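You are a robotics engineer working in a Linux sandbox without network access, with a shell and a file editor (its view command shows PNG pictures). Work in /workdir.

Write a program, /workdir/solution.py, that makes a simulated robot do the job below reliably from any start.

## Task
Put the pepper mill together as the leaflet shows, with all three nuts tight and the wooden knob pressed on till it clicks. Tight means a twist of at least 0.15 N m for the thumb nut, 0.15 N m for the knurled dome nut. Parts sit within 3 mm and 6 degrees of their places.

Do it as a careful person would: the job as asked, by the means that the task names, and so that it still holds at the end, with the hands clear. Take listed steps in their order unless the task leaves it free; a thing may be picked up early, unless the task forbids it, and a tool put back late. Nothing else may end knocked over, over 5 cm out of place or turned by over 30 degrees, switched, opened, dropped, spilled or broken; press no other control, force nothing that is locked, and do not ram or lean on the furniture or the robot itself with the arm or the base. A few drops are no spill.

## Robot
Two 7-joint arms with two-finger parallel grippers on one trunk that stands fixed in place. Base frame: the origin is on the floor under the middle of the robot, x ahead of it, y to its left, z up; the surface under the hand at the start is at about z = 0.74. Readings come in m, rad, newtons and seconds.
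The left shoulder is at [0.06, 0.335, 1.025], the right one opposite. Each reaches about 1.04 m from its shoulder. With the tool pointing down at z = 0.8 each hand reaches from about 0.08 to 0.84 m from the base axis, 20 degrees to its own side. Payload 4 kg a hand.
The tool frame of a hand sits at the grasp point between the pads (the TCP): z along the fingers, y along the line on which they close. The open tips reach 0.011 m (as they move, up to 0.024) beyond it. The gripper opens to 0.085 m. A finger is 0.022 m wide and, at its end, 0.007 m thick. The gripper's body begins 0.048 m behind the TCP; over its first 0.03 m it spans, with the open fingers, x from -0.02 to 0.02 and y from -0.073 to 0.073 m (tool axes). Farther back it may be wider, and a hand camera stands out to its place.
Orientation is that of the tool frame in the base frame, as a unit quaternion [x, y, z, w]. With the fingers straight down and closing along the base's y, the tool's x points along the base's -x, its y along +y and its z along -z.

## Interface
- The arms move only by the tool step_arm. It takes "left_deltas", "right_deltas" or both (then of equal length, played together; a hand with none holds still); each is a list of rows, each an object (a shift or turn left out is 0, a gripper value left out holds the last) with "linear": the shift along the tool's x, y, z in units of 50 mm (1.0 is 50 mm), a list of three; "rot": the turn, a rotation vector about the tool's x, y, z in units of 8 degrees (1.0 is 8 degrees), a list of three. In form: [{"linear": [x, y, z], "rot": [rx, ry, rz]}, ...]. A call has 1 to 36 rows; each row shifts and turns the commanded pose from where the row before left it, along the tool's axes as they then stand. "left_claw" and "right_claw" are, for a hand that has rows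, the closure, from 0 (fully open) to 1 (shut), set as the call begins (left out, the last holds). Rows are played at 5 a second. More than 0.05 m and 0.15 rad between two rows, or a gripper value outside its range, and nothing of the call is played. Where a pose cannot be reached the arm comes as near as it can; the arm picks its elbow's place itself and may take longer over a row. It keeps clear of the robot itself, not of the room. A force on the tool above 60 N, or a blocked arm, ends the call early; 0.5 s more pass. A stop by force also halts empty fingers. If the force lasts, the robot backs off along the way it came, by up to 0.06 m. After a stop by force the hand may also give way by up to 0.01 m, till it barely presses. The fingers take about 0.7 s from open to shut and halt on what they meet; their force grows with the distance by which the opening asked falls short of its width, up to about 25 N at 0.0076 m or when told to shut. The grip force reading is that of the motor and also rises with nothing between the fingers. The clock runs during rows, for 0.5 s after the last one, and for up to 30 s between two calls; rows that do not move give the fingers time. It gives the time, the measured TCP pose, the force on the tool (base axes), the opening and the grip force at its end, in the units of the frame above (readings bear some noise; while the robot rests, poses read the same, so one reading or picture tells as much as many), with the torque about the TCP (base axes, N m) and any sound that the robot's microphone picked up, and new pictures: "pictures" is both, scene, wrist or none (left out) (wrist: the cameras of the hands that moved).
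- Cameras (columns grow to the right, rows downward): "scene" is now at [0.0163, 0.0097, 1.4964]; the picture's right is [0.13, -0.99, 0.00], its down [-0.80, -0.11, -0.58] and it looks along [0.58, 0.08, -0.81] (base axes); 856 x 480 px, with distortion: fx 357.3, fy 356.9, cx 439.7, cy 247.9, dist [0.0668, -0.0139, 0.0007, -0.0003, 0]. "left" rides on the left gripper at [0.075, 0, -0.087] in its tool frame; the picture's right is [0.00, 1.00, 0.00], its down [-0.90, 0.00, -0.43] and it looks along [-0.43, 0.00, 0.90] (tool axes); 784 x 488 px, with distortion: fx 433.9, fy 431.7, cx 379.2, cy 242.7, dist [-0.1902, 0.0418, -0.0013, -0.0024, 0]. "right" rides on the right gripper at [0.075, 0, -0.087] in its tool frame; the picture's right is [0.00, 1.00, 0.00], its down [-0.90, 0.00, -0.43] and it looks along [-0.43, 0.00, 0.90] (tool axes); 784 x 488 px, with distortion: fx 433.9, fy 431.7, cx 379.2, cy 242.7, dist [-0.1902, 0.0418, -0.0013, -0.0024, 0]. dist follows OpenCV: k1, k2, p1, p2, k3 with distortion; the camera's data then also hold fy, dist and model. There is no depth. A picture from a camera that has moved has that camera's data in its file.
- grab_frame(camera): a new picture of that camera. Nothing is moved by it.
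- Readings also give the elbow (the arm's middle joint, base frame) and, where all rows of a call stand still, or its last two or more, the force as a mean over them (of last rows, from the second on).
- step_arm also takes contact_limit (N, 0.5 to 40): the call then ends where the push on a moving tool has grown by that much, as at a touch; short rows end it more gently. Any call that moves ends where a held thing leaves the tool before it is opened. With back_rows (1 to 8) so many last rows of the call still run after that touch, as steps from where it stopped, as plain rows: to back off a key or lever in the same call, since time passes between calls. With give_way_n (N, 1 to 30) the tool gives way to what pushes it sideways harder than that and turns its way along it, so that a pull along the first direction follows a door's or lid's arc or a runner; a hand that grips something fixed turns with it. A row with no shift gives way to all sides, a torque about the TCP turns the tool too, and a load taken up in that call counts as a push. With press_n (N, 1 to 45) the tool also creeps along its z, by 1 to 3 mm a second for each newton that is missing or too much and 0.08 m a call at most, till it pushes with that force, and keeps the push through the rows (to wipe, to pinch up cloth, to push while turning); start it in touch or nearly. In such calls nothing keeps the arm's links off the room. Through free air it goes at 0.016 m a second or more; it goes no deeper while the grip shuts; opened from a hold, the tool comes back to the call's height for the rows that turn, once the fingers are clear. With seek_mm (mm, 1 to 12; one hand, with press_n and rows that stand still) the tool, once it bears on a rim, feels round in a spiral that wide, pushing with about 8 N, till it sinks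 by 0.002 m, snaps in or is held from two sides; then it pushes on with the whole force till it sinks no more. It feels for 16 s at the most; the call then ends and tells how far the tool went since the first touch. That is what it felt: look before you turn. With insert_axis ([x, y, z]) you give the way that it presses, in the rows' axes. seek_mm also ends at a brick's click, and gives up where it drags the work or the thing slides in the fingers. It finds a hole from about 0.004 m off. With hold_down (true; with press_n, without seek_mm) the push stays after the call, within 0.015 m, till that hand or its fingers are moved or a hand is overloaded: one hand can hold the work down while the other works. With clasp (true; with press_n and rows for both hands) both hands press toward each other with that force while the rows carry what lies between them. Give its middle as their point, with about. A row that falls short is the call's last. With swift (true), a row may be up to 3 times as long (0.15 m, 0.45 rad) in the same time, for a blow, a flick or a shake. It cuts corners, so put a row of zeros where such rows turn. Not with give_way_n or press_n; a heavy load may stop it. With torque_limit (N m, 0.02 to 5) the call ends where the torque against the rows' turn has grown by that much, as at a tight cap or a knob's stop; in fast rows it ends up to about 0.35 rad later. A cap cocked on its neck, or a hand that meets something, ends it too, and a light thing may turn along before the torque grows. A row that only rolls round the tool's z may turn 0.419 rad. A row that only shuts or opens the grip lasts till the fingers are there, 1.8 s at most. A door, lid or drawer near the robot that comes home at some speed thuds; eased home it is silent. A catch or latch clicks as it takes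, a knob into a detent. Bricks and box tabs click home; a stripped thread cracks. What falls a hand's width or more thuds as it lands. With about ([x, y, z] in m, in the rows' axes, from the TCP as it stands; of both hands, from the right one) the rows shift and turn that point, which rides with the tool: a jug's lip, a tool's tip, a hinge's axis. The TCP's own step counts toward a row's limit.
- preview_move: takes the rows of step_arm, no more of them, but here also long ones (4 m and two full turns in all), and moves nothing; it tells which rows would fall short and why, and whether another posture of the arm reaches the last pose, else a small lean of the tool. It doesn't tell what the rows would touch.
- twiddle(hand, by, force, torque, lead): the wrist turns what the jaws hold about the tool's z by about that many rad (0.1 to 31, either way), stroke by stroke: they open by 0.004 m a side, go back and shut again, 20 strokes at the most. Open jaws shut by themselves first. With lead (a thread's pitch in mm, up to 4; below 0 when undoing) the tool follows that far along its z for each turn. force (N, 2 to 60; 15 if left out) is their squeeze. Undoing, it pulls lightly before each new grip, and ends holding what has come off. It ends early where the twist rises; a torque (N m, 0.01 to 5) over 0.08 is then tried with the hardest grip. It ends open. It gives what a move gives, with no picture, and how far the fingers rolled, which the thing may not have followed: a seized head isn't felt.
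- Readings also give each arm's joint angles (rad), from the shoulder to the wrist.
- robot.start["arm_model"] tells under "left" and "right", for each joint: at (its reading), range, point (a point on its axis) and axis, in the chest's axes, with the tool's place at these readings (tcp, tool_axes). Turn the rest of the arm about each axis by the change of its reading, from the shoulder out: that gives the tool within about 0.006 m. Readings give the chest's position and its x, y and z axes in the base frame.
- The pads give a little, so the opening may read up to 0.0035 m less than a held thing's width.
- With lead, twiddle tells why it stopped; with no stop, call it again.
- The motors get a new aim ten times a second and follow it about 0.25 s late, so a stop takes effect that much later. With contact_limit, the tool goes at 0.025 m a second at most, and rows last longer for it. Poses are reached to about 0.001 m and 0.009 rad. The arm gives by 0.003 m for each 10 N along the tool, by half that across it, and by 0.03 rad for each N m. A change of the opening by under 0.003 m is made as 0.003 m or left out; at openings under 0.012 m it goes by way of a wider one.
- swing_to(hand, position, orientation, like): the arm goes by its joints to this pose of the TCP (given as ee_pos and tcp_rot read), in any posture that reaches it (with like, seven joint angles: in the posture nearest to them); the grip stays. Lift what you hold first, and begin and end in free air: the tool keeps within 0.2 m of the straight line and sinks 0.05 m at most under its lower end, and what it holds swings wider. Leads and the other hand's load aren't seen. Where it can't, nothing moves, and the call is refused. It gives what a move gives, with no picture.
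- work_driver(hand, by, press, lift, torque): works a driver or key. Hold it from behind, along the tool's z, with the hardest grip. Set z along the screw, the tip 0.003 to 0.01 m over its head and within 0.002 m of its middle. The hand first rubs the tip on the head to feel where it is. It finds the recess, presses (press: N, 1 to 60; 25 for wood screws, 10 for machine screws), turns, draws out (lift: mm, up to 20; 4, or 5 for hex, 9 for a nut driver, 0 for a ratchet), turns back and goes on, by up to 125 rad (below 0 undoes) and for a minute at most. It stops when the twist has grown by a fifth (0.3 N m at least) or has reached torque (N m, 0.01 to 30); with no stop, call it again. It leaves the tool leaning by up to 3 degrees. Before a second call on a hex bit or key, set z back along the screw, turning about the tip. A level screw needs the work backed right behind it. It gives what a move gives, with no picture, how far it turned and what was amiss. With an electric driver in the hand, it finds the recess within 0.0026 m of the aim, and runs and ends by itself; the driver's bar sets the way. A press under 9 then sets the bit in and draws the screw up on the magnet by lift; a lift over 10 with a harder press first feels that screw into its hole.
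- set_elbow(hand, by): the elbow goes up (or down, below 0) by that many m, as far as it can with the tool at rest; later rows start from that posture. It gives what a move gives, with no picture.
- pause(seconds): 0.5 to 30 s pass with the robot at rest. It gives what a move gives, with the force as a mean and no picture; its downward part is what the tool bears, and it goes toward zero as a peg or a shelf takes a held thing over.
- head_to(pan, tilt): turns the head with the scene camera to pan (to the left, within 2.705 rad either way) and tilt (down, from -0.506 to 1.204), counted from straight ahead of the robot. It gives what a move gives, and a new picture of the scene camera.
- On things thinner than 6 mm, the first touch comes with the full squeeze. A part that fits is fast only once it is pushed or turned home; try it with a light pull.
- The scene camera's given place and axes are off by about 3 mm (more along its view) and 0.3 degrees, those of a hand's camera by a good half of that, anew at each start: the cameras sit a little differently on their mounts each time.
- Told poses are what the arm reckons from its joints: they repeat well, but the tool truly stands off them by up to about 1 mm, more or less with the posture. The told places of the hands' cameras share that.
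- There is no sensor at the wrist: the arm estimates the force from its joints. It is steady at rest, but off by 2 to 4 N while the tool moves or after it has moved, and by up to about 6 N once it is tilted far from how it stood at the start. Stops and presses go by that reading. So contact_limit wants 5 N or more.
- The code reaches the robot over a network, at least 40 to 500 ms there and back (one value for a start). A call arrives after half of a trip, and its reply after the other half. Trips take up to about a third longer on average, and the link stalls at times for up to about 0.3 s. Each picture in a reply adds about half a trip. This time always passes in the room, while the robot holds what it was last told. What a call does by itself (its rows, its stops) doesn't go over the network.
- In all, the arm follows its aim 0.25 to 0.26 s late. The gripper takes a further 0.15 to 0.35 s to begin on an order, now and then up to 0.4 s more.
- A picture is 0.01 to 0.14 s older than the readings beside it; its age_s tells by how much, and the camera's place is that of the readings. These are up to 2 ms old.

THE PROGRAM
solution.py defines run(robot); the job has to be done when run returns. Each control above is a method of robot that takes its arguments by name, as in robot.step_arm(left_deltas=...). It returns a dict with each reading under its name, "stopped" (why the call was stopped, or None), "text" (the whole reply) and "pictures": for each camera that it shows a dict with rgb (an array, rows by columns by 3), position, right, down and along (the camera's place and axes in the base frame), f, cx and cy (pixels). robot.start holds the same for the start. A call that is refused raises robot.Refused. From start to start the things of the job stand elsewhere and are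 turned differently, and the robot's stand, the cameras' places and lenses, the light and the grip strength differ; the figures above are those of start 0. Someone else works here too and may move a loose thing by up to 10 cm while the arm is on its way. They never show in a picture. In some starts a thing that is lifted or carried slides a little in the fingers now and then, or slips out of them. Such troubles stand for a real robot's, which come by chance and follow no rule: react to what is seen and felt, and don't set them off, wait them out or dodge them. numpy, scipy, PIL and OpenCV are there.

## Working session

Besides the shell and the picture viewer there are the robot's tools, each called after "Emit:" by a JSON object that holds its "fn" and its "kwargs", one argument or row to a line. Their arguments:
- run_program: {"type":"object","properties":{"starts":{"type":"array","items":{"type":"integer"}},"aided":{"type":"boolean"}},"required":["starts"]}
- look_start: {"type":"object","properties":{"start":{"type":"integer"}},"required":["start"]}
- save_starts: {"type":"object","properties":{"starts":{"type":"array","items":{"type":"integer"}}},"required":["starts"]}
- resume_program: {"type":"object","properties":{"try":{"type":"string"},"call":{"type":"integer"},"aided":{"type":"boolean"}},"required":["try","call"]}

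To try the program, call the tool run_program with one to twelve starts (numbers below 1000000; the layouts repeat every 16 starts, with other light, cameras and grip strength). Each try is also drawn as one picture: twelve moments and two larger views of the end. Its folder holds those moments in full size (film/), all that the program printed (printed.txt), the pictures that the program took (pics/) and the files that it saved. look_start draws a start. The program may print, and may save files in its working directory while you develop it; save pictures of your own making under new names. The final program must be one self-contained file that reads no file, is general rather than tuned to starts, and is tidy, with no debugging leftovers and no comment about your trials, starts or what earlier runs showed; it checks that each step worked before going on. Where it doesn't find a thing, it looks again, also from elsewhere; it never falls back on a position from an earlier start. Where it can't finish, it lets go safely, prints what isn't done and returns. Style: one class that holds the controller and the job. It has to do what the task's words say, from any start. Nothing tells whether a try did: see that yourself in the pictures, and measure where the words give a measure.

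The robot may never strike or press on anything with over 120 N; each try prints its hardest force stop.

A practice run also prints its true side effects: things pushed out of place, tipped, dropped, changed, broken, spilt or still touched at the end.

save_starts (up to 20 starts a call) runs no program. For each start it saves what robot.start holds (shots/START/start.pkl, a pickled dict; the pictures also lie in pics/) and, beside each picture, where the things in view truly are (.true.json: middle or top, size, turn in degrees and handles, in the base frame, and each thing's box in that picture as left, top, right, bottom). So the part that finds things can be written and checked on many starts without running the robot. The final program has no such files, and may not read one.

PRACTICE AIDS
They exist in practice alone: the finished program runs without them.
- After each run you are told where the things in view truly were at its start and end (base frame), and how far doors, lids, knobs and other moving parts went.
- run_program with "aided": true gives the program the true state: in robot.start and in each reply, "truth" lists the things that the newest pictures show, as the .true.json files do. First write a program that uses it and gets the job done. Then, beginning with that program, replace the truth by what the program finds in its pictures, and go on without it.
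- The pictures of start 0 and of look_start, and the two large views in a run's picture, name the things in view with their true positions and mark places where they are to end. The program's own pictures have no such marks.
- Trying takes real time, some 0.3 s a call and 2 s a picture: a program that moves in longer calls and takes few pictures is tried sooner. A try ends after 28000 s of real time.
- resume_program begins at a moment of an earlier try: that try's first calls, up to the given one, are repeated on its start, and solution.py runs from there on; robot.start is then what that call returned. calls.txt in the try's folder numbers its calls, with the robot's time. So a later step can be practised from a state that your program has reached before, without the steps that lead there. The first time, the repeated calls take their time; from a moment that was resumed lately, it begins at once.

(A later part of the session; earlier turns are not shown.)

Emit:
{"fn": "run_program", "kwargs": {
  "starts": [94,64,67,70,71,75,77,81,1012,2008,5002,7009],
  "aided": false
}}

```text
start 94: the program ran to its end; ended at 1864 s after 529 calls; force stops 0; side effects: none; picture: runs/028_start94/film.png
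truly, at the start (base frame, m): pepper mill case middle [0.518, 0.112, 0.807], turned -81.0 degrees; mill drawer middle [0.568, 0.534, 0.764], turned -2.0 degrees; square outer burr middle [0.575, 0.292, 0.763], turned -160.0 degrees; mill shaft middle [0.68, 0.31, 0.803], turned -90.0 degrees; cone burr middle [0.413, 0.321, 0.761], turned -158.0 degrees; copper hopper middle [0.767, 0.451, 0.76], turned 88.0 degrees; mill bridge middle [0.674, -0.204, 0.76], turned -87.0 degrees; brass bush middle [0.559, -0.081, 0.75], turned -7.0 degrees; steel collar middle [0.562, -0.213, 0.752], turned -87.0 degrees; mill crank middle [0.622, -0.202, 0.769], turned -87.0 degrees; thumb nut middle [0.644, 0.183, 0.747], turned -29.0 degrees; thumb nut middle [0.529, -0.326, 0.755], turned 146.0 degrees; knurled dome nut middle [0.497, -0.039, 0.749], turned -17.0 degrees; wooden crank knob middle [0.47, -0.252, 0.765], turned -116.0 degrees; ribbed white board middle [0.582, -0.211, 0.75], turned -87.0 degrees; large white board middle [0.595, 0.4, 0.759], turned -90.0 degrees
truly, at the end (base frame, m): pepper mill case middle [0.52, 0.113, 0.807], turned -82.0 degrees; mill drawer middle [0.503, 0.111, 0.765], turned -82.0 degrees; square outer burr middle [0.515, 0.112, 0.813], turned 8.0 degrees; mill shaft middle [0.515, 0.112, 0.845], turned -87.0 degrees; cone burr middle [0.515, 0.112, 0.825], turned 98.0 degrees; copper hopper middle [0.515, 0.112, 0.835], turned -133.0 degrees; mill bridge middle [0.514, 0.113, 0.859], turned -82.0 degrees; brass bush middle [0.515, 0.112, 0.863], turned -28.0 degrees; steel collar middle [0.515, 0.112, 0.876], turned -156.0 degrees; mill crank middle [0.521, 0.074, 0.893], turned -80.0 degrees; thumb nut middle [0.522, 0.062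, 0.87], turned 8.0 degrees; thumb nut middle [0.508, 0.162, 0.87], turned -49.0 degrees; knurled dome nut middle [0.515, 0.111, 0.898], turned -125.0 degrees; wooden crank knob middle [0.528, 0.035, 0.905], turned -124.0 degrees; folded orange t-shirt middle [0.555, -0.474, 0.771], turned -89.0 degrees; white cake box right side middle [0.418, 0.749, 0.741], turned to -0.0 degrees (shut 90.0, open 0.0)
truly, parts that move: white cake box right side turns from 90 (shut) to 0 (open) degrees: -0 at the start, -0 to -0 on the way, -0 at the end; white cake box right back ear turns from 90 (shut) to 0 (open) degrees: 0 at the start, 0 to 0 on the way, 0 at the end; white cake box right lid wing turns from 90 (shut) to 0 (open) degrees: 0 at the start, 0 to 0 on the way, 0 at the end

start 64: the program ran to its end; ended at 2494 s after 784 calls; force stops 0; side effects: none; picture: runs/028_start64/film.png
truly, at the start (base frame, m): pepper mill case middle [0.556, 0.092, 0.807], turned -82.0 degrees; mill drawer middle [0.49, 0.434, 0.765], turned 15.0 degrees; square outer burr middle [0.482, 0.286, 0.763], turned 20.0 degrees; mill shaft middle [0.648, 0.279, 0.803], turned -99.0 degrees; cone burr middle [0.702, 0.46, 0.769], turned 162.0 degrees; copper hopper middle [0.653, 0.379, 0.768], turned -99.0 degrees; mill bridge middle [0.687, -0.198, 0.76], turned -90.0 degrees; brass bush middle [0.539, -0.021, 0.748], turned 118.0 degrees; steel collar middle [0.575, -0.2, 0.752], turned -90.0 degrees; mill crank middle [0.635, -0.192, 0.769], turned -90.0 degrees; thumb nut middle [0.645, -0.086, 0.755], turned -44.0 degrees; thumb nut middle [0.587, -0.144, 0.755], turned 100.0 degrees; knurled dome nut middle [0.41, -0.046, 0.749], turned -45.0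 degrees; wooden crank knob middle [0.696, 0.06, 0.757], turned -33.0 degrees; ribbed white board middle [0.595, -0.2, 0.75], turned -90.0 degrees; large white board middle [0.577, 0.381, 0.759], turned -99.0 degrees
truly, at the end (base frame, m): pepper mill case middle [0.561, 0.092, 0.807], turned -84.0 degrees; mill drawer middle [0.544, 0.09, 0.765], turned -84.0 degrees; square outer burr middle [0.556, 0.092, 0.813], turned -174.0 degrees; mill shaft middle [0.556, 0.092, 0.845], turned -85.0 degrees; cone burr middle [0.556, 0.092, 0.825], turned 24.0 degrees; copper hopper middle [0.556, 0.092, 0.835], turned -142.0 degrees; mill bridge middle [0.556, 0.092, 0.859], turned -84.0 degrees; steel collar middle [0.557, 0.092, 0.876], turned -174.0 degrees; mill crank middle [0.602, -0.018, 0.752], turned -81.0 degrees; thumb nut middle [0.562, 0.042, 0.87], turned -149.0 degrees; thumb nut middle [0.551, 0.142, 0.87], turned 10.0 degrees; knurled dome nut middle [0.41, -0.046, 0.749], turned -45.0 degrees; wooden crank knob middle [0.696, 0.06, 0.757], turned -33.0 degrees; folded orange t-shirt middle [0.555, -0.475, 0.771], turned -89.0 degrees; white cake box right side middle [0.418, 0.749, 0.741], turned to -0.0 degrees (shut 90.0, open 0.0); folded grey t-shirt middle [0.565, -0.471, 0.75], turned -91.0 degrees
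truly, parts that move: white cake box right lid wing turns from 90 (shut) to 0 (open) degrees: 0 at the start, 0 to 0 on the way, 0 at the end; white cake box right side turns from 90 (shut) to 0 (open) degrees: -0 at the start, -0 to -0 on the way, -0 at the end; white cake box right back ear turns from 90 (shut) to 0 (open) degrees: 0 at the start, 0 to 0 on the way, 0 at the end
Attempt 1 at the right thumb nut failed: the nut is no longer where it was.
Attempt 1 at the crank failed: stopped in row 11 (right hand): the held thing left the tool; the commanded pose is now the measured one.
Attempt 2 at the crank failed: the crank was not found.
Attempt 3 at the crank failed: the crank was not found.
Attempt 4 at the crank failed: the crank was not found.
Attempt 5 at the crank failed: the crank was not found.
Attempt 6 at the crank failed: the crank was not found.
Attempt 7 at the crank failed: the crank was not found.
Attempt 8 at the crank failed: the crank was not found.
Not done: crank, dome nut, knob (the crank was not found).

start 67: the program ran to its end; ended at 1631 s after 528 calls; force stops 0; side effects: none; picture: runs/028_start67/film.png
truly, at the start (base frame, m): pepper mill case middle [0.535, 0.022, 0.807], turned -102.0 degrees; mill drawer middle [0.526, 0.377, 0.765], turned -167.0 degrees; square outer burr middle [0.57, 0.217, 0.763], turned -48.0 degrees; mill shaft middle [0.665, 0.271, 0.803], turned -75.0 degrees; cone burr middle [0.649, 0.156, 0.761], turned 89.0 degrees; copper hopper middle [0.643, 0.446, 0.768], turned 2.0 degrees; mill bridge middle [0.687, -0.298, 0.76], turned -90.0 degrees; brass bush middle [0.637, -0.132, 0.748], turned -147.0 degrees; steel collar middle [0.575, -0.3, 0.752], turned -90.0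 degrees; mill crank middle [0.635, -0.292, 0.769], turned -90.0 degrees; thumb nut middle [0.459, -0.117, 0.747], turned 85.0 degrees; thumb nut middle [0.501, -0.373, 0.755], turned 142.0 degrees; knurled dome nut middle [0.587, -0.112, 0.749], turned -156.0 degrees; wooden crank knob middle [0.347, -0.105, 0.757], turned 151.0 degrees; ribbed white board middle [0.595, -0.3, 0.75], turned -90.0 degrees; folded orange t-shirt middle [0.555, -0.574, 0.771], turned -89.0 degrees
truly, at the end (base frame, m): pepper mill case middle [0.535, 0.024, 0.807], turned -102.0 degrees; mill drawer middle [0.517, 0.027, 0.765], turned -102.0 degrees; square outer burr middle [0.53, 0.026, 0.813], turned 168.0 degrees; cone burr middle [0.53, 0.025, 0.825], turned -43.0 degrees; copper hopper middle [0.531, 0.025, 0.835], turned -101.0 degrees; mill bridge middle [0.529, 0.025, 0.859], turned -102.0 degrees; steel collar middle [0.53, 0.024, 0.876], turned -161.0 degrees; mill crank middle [0.522, -0.014, 0.893], turned -101.0 degrees; thumb nut middle [0.519, -0.023, 0.87], turned -96.0 degrees; thumb nut middle [0.54, 0.074, 0.87], turned 143.0 degrees; knurled dome nut middle [0.529, 0.023, 0.898], turned 121.0 degrees; wooden crank knob middle [0.514, -0.053, 0.904], turned 49.0 degrees; folded orange t-shirt middle [0.555, -0.574, 0.771], turned -89.0 degrees; white cake box right side middle [0.418, 0.649, 0.741], turned to -0.0 degrees (shut 90.0, open 0.0); white cake box right back ear middle [0.523, 0.65, 0.741], turned to 0.0 degrees (shut 90.0, open 0.0); folded grey t-shirt middle [0.565, -0.57, 0.75], turned -91.0 degrees
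truly, parts that move: white cake box right side turns from 90 (shut) to 0 (open) degrees: -0 at the start, -0 to -0 on the way, -0 at the end; white cake box right back ear turns from 90 (shut) to 0 (open) degrees: 0 at the start, 0 to 0 on the way, 0 at the end; white cake box right lid wing turns from 90 (shut) to 0 (open) degrees: 0 at the start, 0 to 0 on the way, 0 at the end

start 70: the program ran to its end; ended at 1816 s after 553 calls; force stops 0; side effects: none; picture: runs/028_start70/film.png
truly, at the start (base frame, m): pepper mill case middle [0.589, -0.067, 0.807], turned -87.0 degrees; mill drawer middle [0.515, 0.377, 0.763], turned -171.0 degrees; square outer burr middle [0.526, 0.149, 0.763], turned -89.0 degrees; mill shaft middle [0.712, 0.171, 0.803], turned -82.0 degrees; cone burr middle [0.662, 0.293, 0.769], turned 92.0 degrees; copper hopper middle [0.81, 0.291, 0.76], turned 91.0 degrees; mill bridge middle [0.737, -0.348, 0.76], turned -90.0 degrees; brass bush middle [0.744, -0.191, 0.748], turned 163.0 degrees; steel collar middle [0.625, -0.35, 0.752], turned -90.0 degrees; mill crank middle [0.685, -0.342, 0.769], turned -90.0 degrees; thumb nut middle [0.813, -0.321, 0.747], turned -6.0 degrees; thumb nut middle [0.627, -0.271, 0.755], turned 162.0 degrees; knurled dome nut middle [0.519, -0.173, 0.749], turned -137.0 degrees; wooden crank knob middle [0.503, -0.234, 0.757], turned -48.0 degrees; large white board middle [0.616, 0.249, 0.759], turned -82.0 degrees
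truly, at the end (base frame, m): pepper mill case middle [0.591, -0.066, 0.807], turned -88.0 degrees; mill drawer middle [0.573, -0.066, 0.765], turned -88.0 degrees; square outer burr middle [0.586, -0.066, 0.813], turned 93.0 degrees; cone burr middle [0.586, -0.066, 0.825], turned -56.0 degrees; copper hopper middle [0.586, -0.067, 0.835], turned 64.0 degrees; mill bridge middle [0.586, -0.066, 0.859], turned -88.0 degrees; brass bush middle [0.586, -0.067, 0.863], turned -70.0 degrees; steel collar middle [0.586, -0.067, 0.876], turned -174.0 degrees; mill crank middle [0.587, -0.105, 0.893], turned -87.0 degrees; thumb nut middle [0.588, -0.116, 0.87], turned 0.0 degrees; thumb nut middle [0.584, -0.016, 0.87], turned 81.0 degrees; knurled dome nut middle [0.586, -0.067, 0.898], turned 137.0 degrees; wooden crank knob middle [0.589, -0.144, 0.905], turned -18.0 degrees; white cake box right side middle [0.468, 0.6, 0.741], turned to -0.0 degrees (shut 90.0, open 0.0); white cake box right front ear middle [0.361, 0.6, 0.741], turned to -0.0 degrees (shut 90.0, open 0.0); white cake box middle [0.468, 0.71, 0.741], turned -90.0 degrees
truly, parts that move: white cake box right front ear turns from 90 (shut) to 0 (open) degrees: -0 at the start, -0 to -0 on the way, -0 at the end; white cake box right side turns from 90 (shut) to 0 (open) degrees: -0 at the start, -0 to -0 on the way, -0 at the end; white cake box right back ear turns from 90 (shut) to 0 (open) degrees: 0 at the start, 0 to 0 on the way, 0 at the end; white cake box right lid wing turns from 90 (shut) to 0 (open) degrees: 0 at the start, 0 to 0 on the way, 0 at the end

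start 71: the program ran to its end; ended at 2188 s after 746 calls; force stops 0; side effects: none; picture: runs/028_start71/film.png
truly, at the start (base frame, m): pepper mill case middle [0.583, 0.017, 0.807], turned -57.0 degrees; mill drawer middle [0.452, 0.414, 0.763], turned 55.0 degrees; square outer burr middle [0.462, 0.265, 0.76], turned -160.0 degrees; mill shaft middle [0.68, 0.26, 0.803], turned -90.0 degrees; cone burr middle [0.688, 0.213, 0.764], turned 118.0 degrees; copper hopper middle [0.684, 0.388, 0.768], turned -151.0 degrees; mill bridge middle [0.687, -0.248, 0.76], turned -90.0 degrees; brass bush middle [0.611, -0.327, 0.756], turned 46.0 degrees; steel collar middle [0.575, -0.25, 0.752], turned -90.0 degrees; mill crank middle [0.635, -0.242, 0.769], turned -90.0 degrees; thumb nut middle [0.506, -0.324, 0.755], turned 16.0 degrees; thumb nut middle [0.356, -0.261, 0.747], turned 25.0 degrees; knurled dome nut middle [0.539, -0.368, 0.757], turned 21.0 degrees; wooden crank knob middle [0.413, -0.025, 0.757], turned 22.0 degrees; ribbed white board middle [0.595, -0.25, 0.75], turned -90.0 degrees; folded orange t-shirt middle [0.555, -0.524, 0.771], turned -89.0 degrees
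truly, at the end (base frame, m): pepper mill case middle [0.583, 0.018, 0.807], turned -57.0 degrees; mill drawer middle [0.568, 0.009, 0.765], turned -57.0 degrees; square outer burr middle [0.579, 0.016, 0.813], turned -57.0 degrees; cone burr middle [0.579, 0.015, 0.825], turned -46.0 degrees; copper hopper middle [0.578, 0.016, 0.835], turned 167.0 degrees; mill bridge middle [0.578, 0.016, 0.859], turned -57.0 degrees; brass bush middle [0.579, 0.016, 0.863], turned 105.0 degrees; steel collar middle [0.579, 0.015, 0.876], turned -152.0 degrees; mill crank middle [0.6, -0.016, 0.893], turned -57.0 degrees; thumb nut middle [0.551, 0.057, 0.87], turned -41.0 degrees; thumb nut middle [0.606, -0.027, 0.87], turned -140.0 degrees; knurled dome nut middle [0.58, 0.015, 0.898], turned 9.0 degrees; wooden crank knob middle [0.622, -0.05, 0.905], turned 54.0 degrees; folded orange t-shirt middle [0.555, -0.524, 0.771], turned -89.0 degrees; white cake box right side middle [0.418, 0.699, 0.741], turned to -0.0 degrees (shut 90.0, open 0.0); white cake box right back ear middle [0.523, 0.7, 0.741], turned to 0.0 degrees (shut 90.0, open 0.0)
truly, parts that move: white cake box right side turns from 90 (shut) to 0 (open) degrees: -0 at the start, -0 to -0 on the way, -0 at the end; white cake box right back ear turns from 90 (shut) to 0 (open) degrees: 0 at the start, 0 to 0 on the way, 0 at the end; white cake box right front ear turns from 90 (shut) to 0 (open) degrees: -0 at the start, -0 to -0 on the way, -0 at the end
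Attempt 1 at the shaft failed: the shaft did not stay on its seat.
Attempt 1 at the bush failed: the bush caught on its way down.

start 75: the program ran to its end; ended at 1725 s after 544 calls; force stops 0; side effects: none; picture: runs/028_start75/film.png
truly, at the start (base frame, m): pepper mill case middle [0.614, -0.041, 0.807], turned -104.0 degrees; mill drawer middle [0.5, 0.314, 0.764], turned -18.0 degrees; square outer burr middle [0.854, 0.253, 0.755], turned 44.0 degrees; mill shaft middle [0.712, 0.146, 0.803], turned -91.0 degrees; cone burr middle [0.639, 0.19, 0.769], turned -85.0 degrees; copper hopper middle [0.659, 0.333, 0.768], turned -129.0 degrees; mill bridge middle [0.737, -0.348, 0.76], turned -90.0 degrees; brass bush middle [0.508, -0.162, 0.748], turned -161.0 degrees; steel collar middle [0.625, -0.35, 0.752], turned -90.0 degrees; mill crank middle [0.685, -0.342, 0.769], turned -90.0 degrees; thumb nut middle [0.42, 0.007, 0.747], turned 162.0 degrees; thumb nut middle [0.422, -0.079, 0.747], turned 86.0 degrees; knurled dome nut middle [0.578, -0.328, 0.757], turned 166.0 degrees; wooden crank knob middle [0.542, -0.21, 0.752], turned 31.0 degrees; large white board middle [0.629, 0.238, 0.759], turned -91.0 degrees; ribbed white board middle [0.645, -0.35, 0.75], turned -90.0 degrees
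truly, at the end (base frame, m): pepper mill case middle [0.614, -0.041, 0.807], turned -105.0 degrees; mill drawer middle [0.599, -0.036, 0.765], turned -104.0 degrees; square outer burr middle [0.609, -0.04, 0.813], turned -15.0 degrees; cone burr middle [0.609, -0.04, 0.825], turned 65.0 degrees; copper hopper middle [0.61, -0.04, 0.835], turned -39.0 degrees; mill bridge middle [0.609, -0.039, 0.859], turned -104.0 degrees; brass bush middle [0.609, -0.04, 0.863], turned 166.0 degrees; steel collar middle [0.609, -0.04, 0.876], turned -164.0 degrees; mill crank middle [0.599, -0.077, 0.893], turned -104.0 degrees; thumb nut middle [0.596, -0.088, 0.87], turned 65.0 degrees; thumb nut middle [0.622, 0.009, 0.87], turned -75.0 degrees; knurled dome nut middle [0.608, -0.04, 0.898], turned -173.0 degrees; wooden crank knob middle [0.589, -0.115, 0.905], turned 45.0 degrees; white cake box right side middle [0.468, 0.6, 0.741], turned to -0.0 degrees (shut 90.0, open 0.0); white cake box right front ear middle [0.361, 0.6, 0.741], turned to -0.0 degrees (shut 90.0, open 0.0); folded orange t-shirt middle [0.605, -0.624, 0.771], turned -89.0 degrees
truly, parts that move: white cake box right front ear turns from 90 (shut) to 0 (open) degrees: -0 at the start, -0 to -0 on the way, -0 at the end; white cake box right side turns from 90 (shut) to 0 (open) degrees: -0 at the start, -0 to -0 on the way, -0 at the end; white cake box right back ear turns from 90 (shut) to 0 (open) degrees: 0 at the start, 0 to 0 on the way, 0 at the end; white cake box right lid wing turns from 90 (shut) to 0 (open) degrees: 0 at the start, 0 to 0 on the way, 0 at the end

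start 77: the program ran to its end; ended at 1611 s after 518 calls; force stops 0; side effects: none; picture: runs/028_start77/film.png
truly, at the start (base frame, m): pepper mill case middle [0.541, -0.034, 0.807], turned -104.0 degrees; mill drawer middle [0.453, 0.36, 0.765], turned 119.0 degrees; square outer burr middle [0.624, 0.436, 0.763], turned -105.0 degrees; mill shaft middle [0.657, 0.257, 0.803], turned -87.0 degrees; cone burr middle [0.596, 0.227, 0.769], turned -137.0 degrees; copper hopper middle [0.378, 0.189, 0.76], turned -127.0 degrees; mill bridge middle [0.687, -0.298, 0.76], turned -90.0 degrees; brass bush middle [0.376, -0.418, 0.748], turned -23.0 degrees; steel collar middle [0.575, -0.3, 0.752], turned -90.0 degrees; mill crank middle [0.635, -0.292, 0.769], turned -90.0 degrees; thumb nut middle [0.484, -0.358, 0.755], turned -53.0 degrees; thumb nut middle [0.483, -0.215, 0.755], turned -145.0 degrees; knurled dome nut middle [0.762, -0.316, 0.749], turned 41.0 degrees; wooden crank knob middle [0.562, -0.38, 0.765], turned 25.0 degrees; ribbed white board middle [0.595, -0.3, 0.75], turned -90.0 degrees; large white board middle [0.568, 0.342, 0.759], turned -87.0 degrees
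truly, at the end (base frame, m): pepper mill case middle [0.541, -0.034, 0.807], turned -104.0 degrees; mill drawer middle [0.523, -0.029, 0.765], turned -104.0 degrees; square outer burr middle [0.537, -0.034, 0.813], turned 76.0 degrees; cone burr middle [0.536, -0.033, 0.825], turned 90.0 degrees; copper hopper middle [0.536, -0.033, 0.835], turned 145.0 degrees; mill bridge middle [0.536, -0.033, 0.859], turned -104.0 degrees; brass bush middle [0.536, -0.033, 0.863], turned -172.0 degrees; steel collar middle [0.536, -0.033, 0.876], turned 150.0 degrees; mill crank middle [0.527, -0.07, 0.893], turned -104.0 degrees; thumb nut middle [0.548, 0.016, 0.87], turned -132.0 degrees; thumb nut middle [0.524, -0.082, 0.87], turned -23.0 degrees; knurled dome nut middle [0.536, -0.034, 0.898], turned 31.0 degrees; wooden crank knob middle [0.518, -0.109, 0.905], turned 55.0 degrees; folded orange t-shirt middle [0.555, -0.574, 0.771], turned -89.0 degrees; white cake box right side middle [0.418, 0.649, 0.741], turned to -0.0 degrees (shut 90.0, open 0.0); white cake box right back ear middle [0.523, 0.65, 0.741], turned to 0.0 degrees (shut 90.0, open 0.0)
truly, parts that move: white cake box right side turns from 90 (shut) to 0 (open) degrees: -0 at the start, -0 to -0 on the way, -0 at the end; white cake box right back ear turns from 90 (shut) to 0 (open) degrees: 0 at the start, 0 to 0 on the way, 0 at the end; white cake box right lid wing turns from 90 (shut) to 0 (open) degrees: 0 at the start, 0 to 0 on the way, 0 at the end

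start 81: the program ran to its end; ended at 1781 s after 586 calls; force stops 0; side effects: none; picture: runs/028_start81/film.png
truly, at the start (base frame, m): pepper mill case middle [0.557, -0.027, 0.807], turned -66.0 degrees; mill drawer middle [0.48, 0.335, 0.765], turned -20.0 degrees; square outer burr middle [0.506, 0.124, 0.762], turned 54.0 degrees; mill shaft middle [0.68, 0.16, 0.803], turned -90.0 degrees; cone burr middle [0.327, 0.122, 0.761], turned -122.0 degrees; copper hopper middle [0.717, 0.345, 0.766], turned 169.0 degrees; mill bridge middle [0.687, -0.348, 0.76], turned -90.0 degrees; brass bush middle [0.644, -0.175, 0.748], turned -133.0 degrees; steel collar middle [0.575, -0.35, 0.752], turned -90.0 degrees; mill crank middle [0.635, -0.342, 0.769], turned -90.0 degrees; thumb nut middle [0.396, -0.2, 0.747], turned -70.0 degrees; thumb nut middle [0.536, -0.263, 0.755], turned 33.0 degrees; knurled dome nut middle [0.752, -0.381, 0.749], turned 103.0 degrees; wooden crank knob middle [0.484, -0.415, 0.765], turned -130.0 degrees; ribbed white board middle [0.595, -0.35, 0.75], turned -90.0 degrees; folded orange t-shirt middle [0.555, -0.624, 0.771], turned -89.0 degrees
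truly, at the end (base frame, m): pepper mill case middle [0.558, -0.027, 0.807], turned -66.0 degrees; mill drawer middle [0.544, -0.033, 0.765], turned -66.0 degrees; square outer burr middle [0.554, -0.029, 0.813], turned 24.0 degrees; mill shaft middle [0.554, -0.03, 0.845], turned 108.0 degrees; cone burr middle [0.554, -0.029, 0.825], turned -7.0 degrees; copper hopper middle [0.554, -0.029, 0.835], turned 166.0 degrees; mill bridge middle [0.554, -0.029, 0.859], turned -66.0 degrees; brass bush middle [0.554, -0.03, 0.863], turned -84.0 degrees; steel collar middle [0.554, -0.03, 0.876], turned -147.0 degrees; mill crank middle [0.57, -0.065, 0.893], turned -65.0 degrees; thumb nut middle [0.574, -0.074, 0.87], turned -121.0 degrees; thumb nut middle [0.533, 0.017, 0.87], turned 39.0 degrees; knurled dome nut middle [0.554, -0.031, 0.898], turned -20.0 degrees; wooden crank knob middle [0.587, -0.101, 0.904], turned -61.0 degrees; folded orange t-shirt middle [0.555, -0.624, 0.771], turned -89.0 degrees; white cake box right side middle [0.418, 0.599, 0.741], turned to -0.0 degrees (shut 90.0, open 0.0)
truly, parts that move: white cake box right side turns from 90 (shut) to 0 (open) degrees: -0 at the start, -0 to -0 on the way, -0 at the end; white cake box right front ear turns from 90 (shut) to 0 (open) degrees: -0 at the start, -0 to -0 on the way, -0 at the end; white cake box right back ear turns from 90 (shut) to 0 (open) degrees: 0 at the start, 0 to 0 on the way, 0 at the end; white cake box right lid wing turns from 90 (shut) to 0 (open) degrees: 0 at the start, 0 to 0 on the way, 0 at the end
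Attempt 1 at the drawer failed: stopped in row 7 (left hand): the held thing left the tool; the commanded pose is now the measured one.
Attempt 1 at the dome nut failed: the dome nut is not tight.

start 1012: the program ran to its end; ended at 1684 s after 528 calls; force stops 0; side effects: none; picture: runs/028_start1012/film.png
truly, at the start (base frame, m): pepper mill case middle [0.571, 0.066, 0.807], turned -89.0 degrees; mill drawer middle [0.474, 0.458, 0.765], turned 68.0 degrees; square outer burr middle [0.446, 0.332, 0.761], turned -167.0 degrees; mill shaft middle [0.662, 0.327, 0.803], turned -84.0 degrees; cone burr middle [0.614, 0.529, 0.769], turned 161.0 degrees; copper hopper middle [0.79, 0.418, 0.76], turned 35.0 degrees; mill bridge middle [0.687, -0.198, 0.76], turned -90.0 degrees; brass bush middle [0.742, -0.222, 0.748], turned 19.0 degrees; steel collar middle [0.575, -0.2, 0.752], turned -90.0 degrees; mill crank middle [0.635, -0.192, 0.769], turned -90.0 degrees; thumb nut middle [0.407, 0.187, 0.747], turned 170.0 degrees; thumb nut middle [0.619, -0.288, 0.755], turned 172.0 degrees; knurled dome nut middle [0.497, -0.3, 0.757], turned -125.0 degrees; wooden crank knob middle [0.691, -0.314, 0.765], turned 178.0 degrees; ribbed white board middle [0.595, -0.2, 0.75], turned -90.0 degrees; large white board middle [0.568, 0.407, 0.759], turned -84.0 degrees
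truly, at the end (base frame, m): pepper mill case middle [0.572, 0.066, 0.807], turned -89.0 degrees; mill drawer middle [0.556, 0.065, 0.765], turned -89.0 degrees; square outer burr middle [0.567, 0.067, 0.813], turned -179.0 degrees; cone burr middle [0.567, 0.066, 0.825], turned -4.0 degrees; copper hopper middle [0.567, 0.066, 0.835], turned 19.0 degrees; mill bridge middle [0.567, 0.067, 0.859], turned -89.0 degrees; brass bush middle [0.567, 0.066, 0.863], turned 73.0 degrees; steel collar middle [0.567, 0.066, 0.876], turned -169.0 degrees; mill crank middle [0.569, 0.028, 0.893], turned -87.0 degrees; thumb nut middle [0.566, 0.116, 0.87], turned -119.0 degrees; thumb nut middle [0.568, 0.016, 0.87], turned -98.0 degrees; knurled dome nut middle [0.567, 0.065, 0.898], turned 159.0 degrees; wooden crank knob middle [0.571, -0.012, 0.905], turned -152.0 degrees; folded orange t-shirt middle [0.555, -0.474, 0.771], turned -89.0 degrees; white cake box right side middle [0.418, 0.749, 0.741], turned to -0.0 degrees (shut 90.0, open 0.0); folded grey t-shirt middle [0.565, -0.47, 0.75], turned -91.0 degrees
truly, parts that move: white cake box right side turns from 90 (shut) to 0 (open) degrees: -0 at the start, -0 to -0 on the way, -0 at the end; white cake box right back ear turns from 90 (shut) to 0 (open) degrees: 0 at the start, 0 to 0 on the way, 0 at the end; white cake box right lid wing turns from 90 (shut) to 0 (open) degrees: 0 at the start, 0 to 0 on the way, 0 at the end

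start 2008: the program ran to its end; ended at 1674 s after 527 calls; force stops 0; side effects: none; picture: runs/028_start2008/film.png
truly, at the start (base frame, m): pepper mill case middle [0.671, 0.061, 0.807], turned -90.0 degrees; mill drawer middle [0.632, 0.373, 0.765], turned -87.0 degrees; square outer burr middle [0.767, 0.493, 0.755], turned 83.0 degrees; mill shaft middle [0.767, 0.231, 0.803], turned -87.0 degrees; cone burr middle [0.603, 0.255, 0.769], turned 130.0 degrees; copper hopper middle [0.766, 0.396, 0.768], turned -140.0 degrees; mill bridge middle [0.787, -0.248, 0.76], turned -90.0 degrees; brass bush middle [0.547, -0.269, 0.748], turned 168.0 degrees; steel collar middle [0.675, -0.25, 0.752], turned -90.0 degrees; mill crank middle [0.735, -0.242, 0.769], turned -90.0 degrees; thumb nut middle [0.623, -0.323, 0.755], turned -15.0 degrees; thumb nut middle [0.762, -0.085, 0.747], turned 150.0 degrees; knurled dome nut middle [0.446, -0.228, 0.749], turned 144.0 degrees; wooden crank knob middle [0.481, -0.367, 0.757], turned 33.0 degrees; large white board middle [0.678, 0.317, 0.759], turned -87.0 degrees; ribbed white board middle [0.695, -0.25, 0.75], turned -90.0 degrees
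truly, at the end (base frame, m): pepper mill case middle [0.672, 0.06, 0.807], turned -90.0 degrees; mill drawer middle [0.655, 0.061, 0.765], turned -90.0 degrees; square outer burr middle [0.667, 0.06, 0.813], turned -1.0 degrees; cone burr middle [0.667, 0.06, 0.825], turned -96.0 degrees; copper hopper middle [0.667, 0.061, 0.835], turned -109.0 degrees; mill bridge middle [0.667, 0.06, 0.859], turned -90.0 degrees; brass bush middle [0.667, 0.059, 0.863], turned 72.0 degrees; steel collar middle [0.667, 0.059, 0.876], turned 97.0 degrees; mill crank middle [0.668, 0.021, 0.893], turned -89.0 degrees; thumb nut middle [0.667, 0.11, 0.87], turned 138.0 degrees; thumb nut middle [0.666, 0.01, 0.87], turned 111.0 degrees; knurled dome nut middle [0.667, 0.058, 0.898], turned 46.0 degrees; wooden crank knob middle [0.669, -0.019, 0.904], turned -116.0 degrees; white cake box right front ear middle [0.411, 0.7, 0.741], turned to -0.0 degrees (shut 90.0, open 0.0); white cake box right side middle [0.518, 0.7, 0.741], turned to -0.0 degrees (shut 90.0, open 0.0); folded orange t-shirt middle [0.655, -0.524, 0.771], turned -89.0 degrees
truly, parts that move: white cake box right front ear turns from 90 (shut) to 0 (open) degrees: -0 at the start, -0 to -0 on the way, -0 at the end; white cake box right back ear turns from 90 (shut) to 0 (open) degrees: 0 at the start, 0 to 0 on the way, 0 at the end; white cake box right lid wing turns from 90 (shut) to 0 (open) degrees: 0 at the start, 0 to 0 on the way, 0 at the end; white cake box right side turns from 90 (shut) to 0 (open) degrees: -0 at the start, -0 to -0 on the way, -0 at the end

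start 5002: the program ran to its end; ended at 1722 s after 544 calls; force stops 0; side effects: none; picture: runs/028_start5002/film.png
truly, at the start (base frame, m): pepper mill case middle [0.582, 0.116, 0.807], turned -90.0 degrees; mill drawer middle [0.493, 0.417, 0.765], turned 114.0 degrees; square outer burr middle [0.677, 0.354, 0.763], turned 60.0 degrees; mill shaft middle [0.692, 0.306, 0.803], turned -97.0 degrees; cone burr middle [0.674, 0.263, 0.765], turned 51.0 degrees; copper hopper middle [0.804, 0.426, 0.76], turned 113.0 degrees; mill bridge middle [0.737, -0.198, 0.76], turned -90.0 degrees; brass bush middle [0.666, -0.269, 0.756], turned -26.0 degrees; steel collar middle [0.625, -0.2, 0.752], turned -90.0 degrees; mill crank middle [0.685, -0.192, 0.769], turned -90.0 degrees; thumb nut middle [0.806, -0.154, 0.747], turned -151.0 degrees; thumb nut middle [0.686, -0.032, 0.747], turned 139.0 degrees; knurled dome nut middle [0.661, -0.096, 0.757], turned 13.0 degrees; wooden crank knob middle [0.497, -0.003, 0.757], turned -11.0 degrees; large white board middle [0.618, 0.406, 0.759], turned -97.0 degrees; ribbed white board middle [0.645, -0.2, 0.75], turned -90.0 degrees
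truly, at the end (base frame, m): pepper mill case middle [0.582, 0.117, 0.807], turned -90.0 degrees; mill drawer middle [0.565, 0.117, 0.765], turned -90.0 degrees; square outer burr middle [0.578, 0.117, 0.813], turned -90.0 degrees; cone burr middle [0.577, 0.117, 0.825], turned 77.0 degrees; copper hopper middle [0.577, 0.116, 0.835], turned 85.0 degrees; mill bridge middle [0.577, 0.117, 0.859], turned -89.0 degrees; steel collar middle [0.577, 0.116, 0.876], turned -165.0 degrees; mill crank middle [0.578, 0.078, 0.893], turned -88.0 degrees; thumb nut middle [0.577, 0.167, 0.87], turned -163.0 degrees; thumb nut middle [0.578, 0.067, 0.87], turned 95.0 degrees; knurled dome nut middle [0.577, 0.116, 0.898], turned -29.0 degrees; wooden crank knob middle [0.579, 0.039, 0.905], turned -8.0 degrees; white cake box right side middle [0.468, 0.749, 0.741], turned to -0.0 degrees (shut 90.0, open 0.0); white cake box right front ear middle [0.361, 0.749, 0.741], turned to -0.0 degrees (shut 90.0, open 0.0); folded orange t-shirt middle [0.605, -0.475, 0.771], turned -89.0 degrees; white cake box right back ear middle [0.574, 0.75, 0.741], turned to 0.0 degrees (shut 90.0, open 0.0)
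truly, parts that move: white cake box right side turns from 90 (shut) to 0 (open) degrees: -0 at the start, -0 to -0 on the way, -0 at the end; white cake box right lid wing turns from 90 (shut) to 0 (open) degrees: 0 at the start, 0 to 0 on the way, 0 at the end; white cake box right front ear turns from 90 (shut) to 0 (open) degrees: -0 at the start, -0 to -0 on the way, -0 at the end; white cake box right back ear turns from 90 (shut) to 0 (open) degrees: 0 at the start, 0 to 0 on the way, 0 at the end

start 7009: the program ran to its end; ended at 1920 s after 627 calls; force stops 0; side effects: none; picture: runs/028_start7009/film.png
truly, at the start (base frame, m): pepper mill case middle [0.557, -0.027, 0.807], turned -66.0 degrees; mill drawer middle [0.48, 0.335, 0.765], turned -20.0 degrees; square outer burr middle [0.506, 0.124, 0.762], turned 54.0 degrees; mill shaft middle [0.68, 0.16, 0.803], turned -90.0 degrees; cone burr middle [0.327, 0.122, 0.761], turned -122.0 degrees; copper hopper middle [0.717, 0.345, 0.766], turned 169.0 degrees; mill bridge middle [0.687, -0.348, 0.76], turned -90.0 degrees; brass bush middle [0.644, -0.175, 0.748], turned -133.0 degrees; steel collar middle [0.575, -0.35, 0.752], turned -90.0 degrees; mill crank middle [0.635, -0.342, 0.769], turned -90.0 degrees; thumb nut middle [0.396, -0.2, 0.747], turned -70.0 degrees; thumb nut middle [0.536, -0.263, 0.755], turned 33.0 degrees; knurled dome nut middle [0.752, -0.381, 0.749], turned 103.0 degrees; wooden crank knob middle [0.484, -0.415, 0.765], turned -130.0 degrees; large white board middle [0.595, 0.25, 0.759], turned -90.0 degrees; ribbed white board middle [0.595, -0.35, 0.75], turned -90.0 degrees
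truly, at the end (base frame, m): pepper mill case middle [0.561, -0.026, 0.807], turned -67.0 degrees; mill drawer middle [0.545, -0.034, 0.765], turned -67.0 degrees; square outer burr middle [0.557, -0.028, 0.813], turned 23.0 degrees; mill shaft middle [0.556, -0.028, 0.845], turned 106.0 degrees; cone burr middle [0.556, -0.028, 0.825], turned -9.0 degrees; copper hopper middle [0.558, -0.029, 0.835], turned -154.0 degrees; mill bridge middle [0.556, -0.028, 0.859], turned -67.0 degrees; brass bush middle [0.556, -0.028, 0.863], turned -94.0 degrees; steel collar middle [0.556, -0.029, 0.876], turned -118.0 degrees; mill crank middle [0.571, -0.064, 0.893], turned -67.0 degrees; thumb nut middle [0.576, -0.074, 0.87], turned 73.0 degrees; thumb nut middle [0.537, 0.018, 0.87], turned 83.0 degrees; knurled dome nut middle [0.556, -0.029, 0.898], turned -67.0 degrees; wooden crank knob middle [0.586, -0.1, 0.905], turned -63.0 degrees; folded orange t-shirt middle [0.555, -0.624, 0.771], turned -89.0 degrees; white cake box right side middle [0.418, 0.599, 0.741], turned to -0.0 degrees (shut 90.0, open 0.0)
truly, parts that move: white cake box right side turns from 90 (shut) to 0 (open) degrees: -0 at the start, -0 to -0 on the way, -0 at the end; white cake box right front ear turns from 90 (shut) to 0 (open) degrees: -0 at the start, -0 to -0 on the way, -0 at the end; white cake box right back ear turns from 90 (shut) to 0 (open) degrees: 0 at the start, 0 to 0 on the way, 0 at the end; white cake box right lid wing turns from 90 (shut) to 0 (open) degrees: 0 at the start, 0 to 0 on the way, 0 at the end
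Attempt 1 at the collar failed: stopped in row 7 (right hand): the held thing left the tool; the commanded pose is now the measured one.
```

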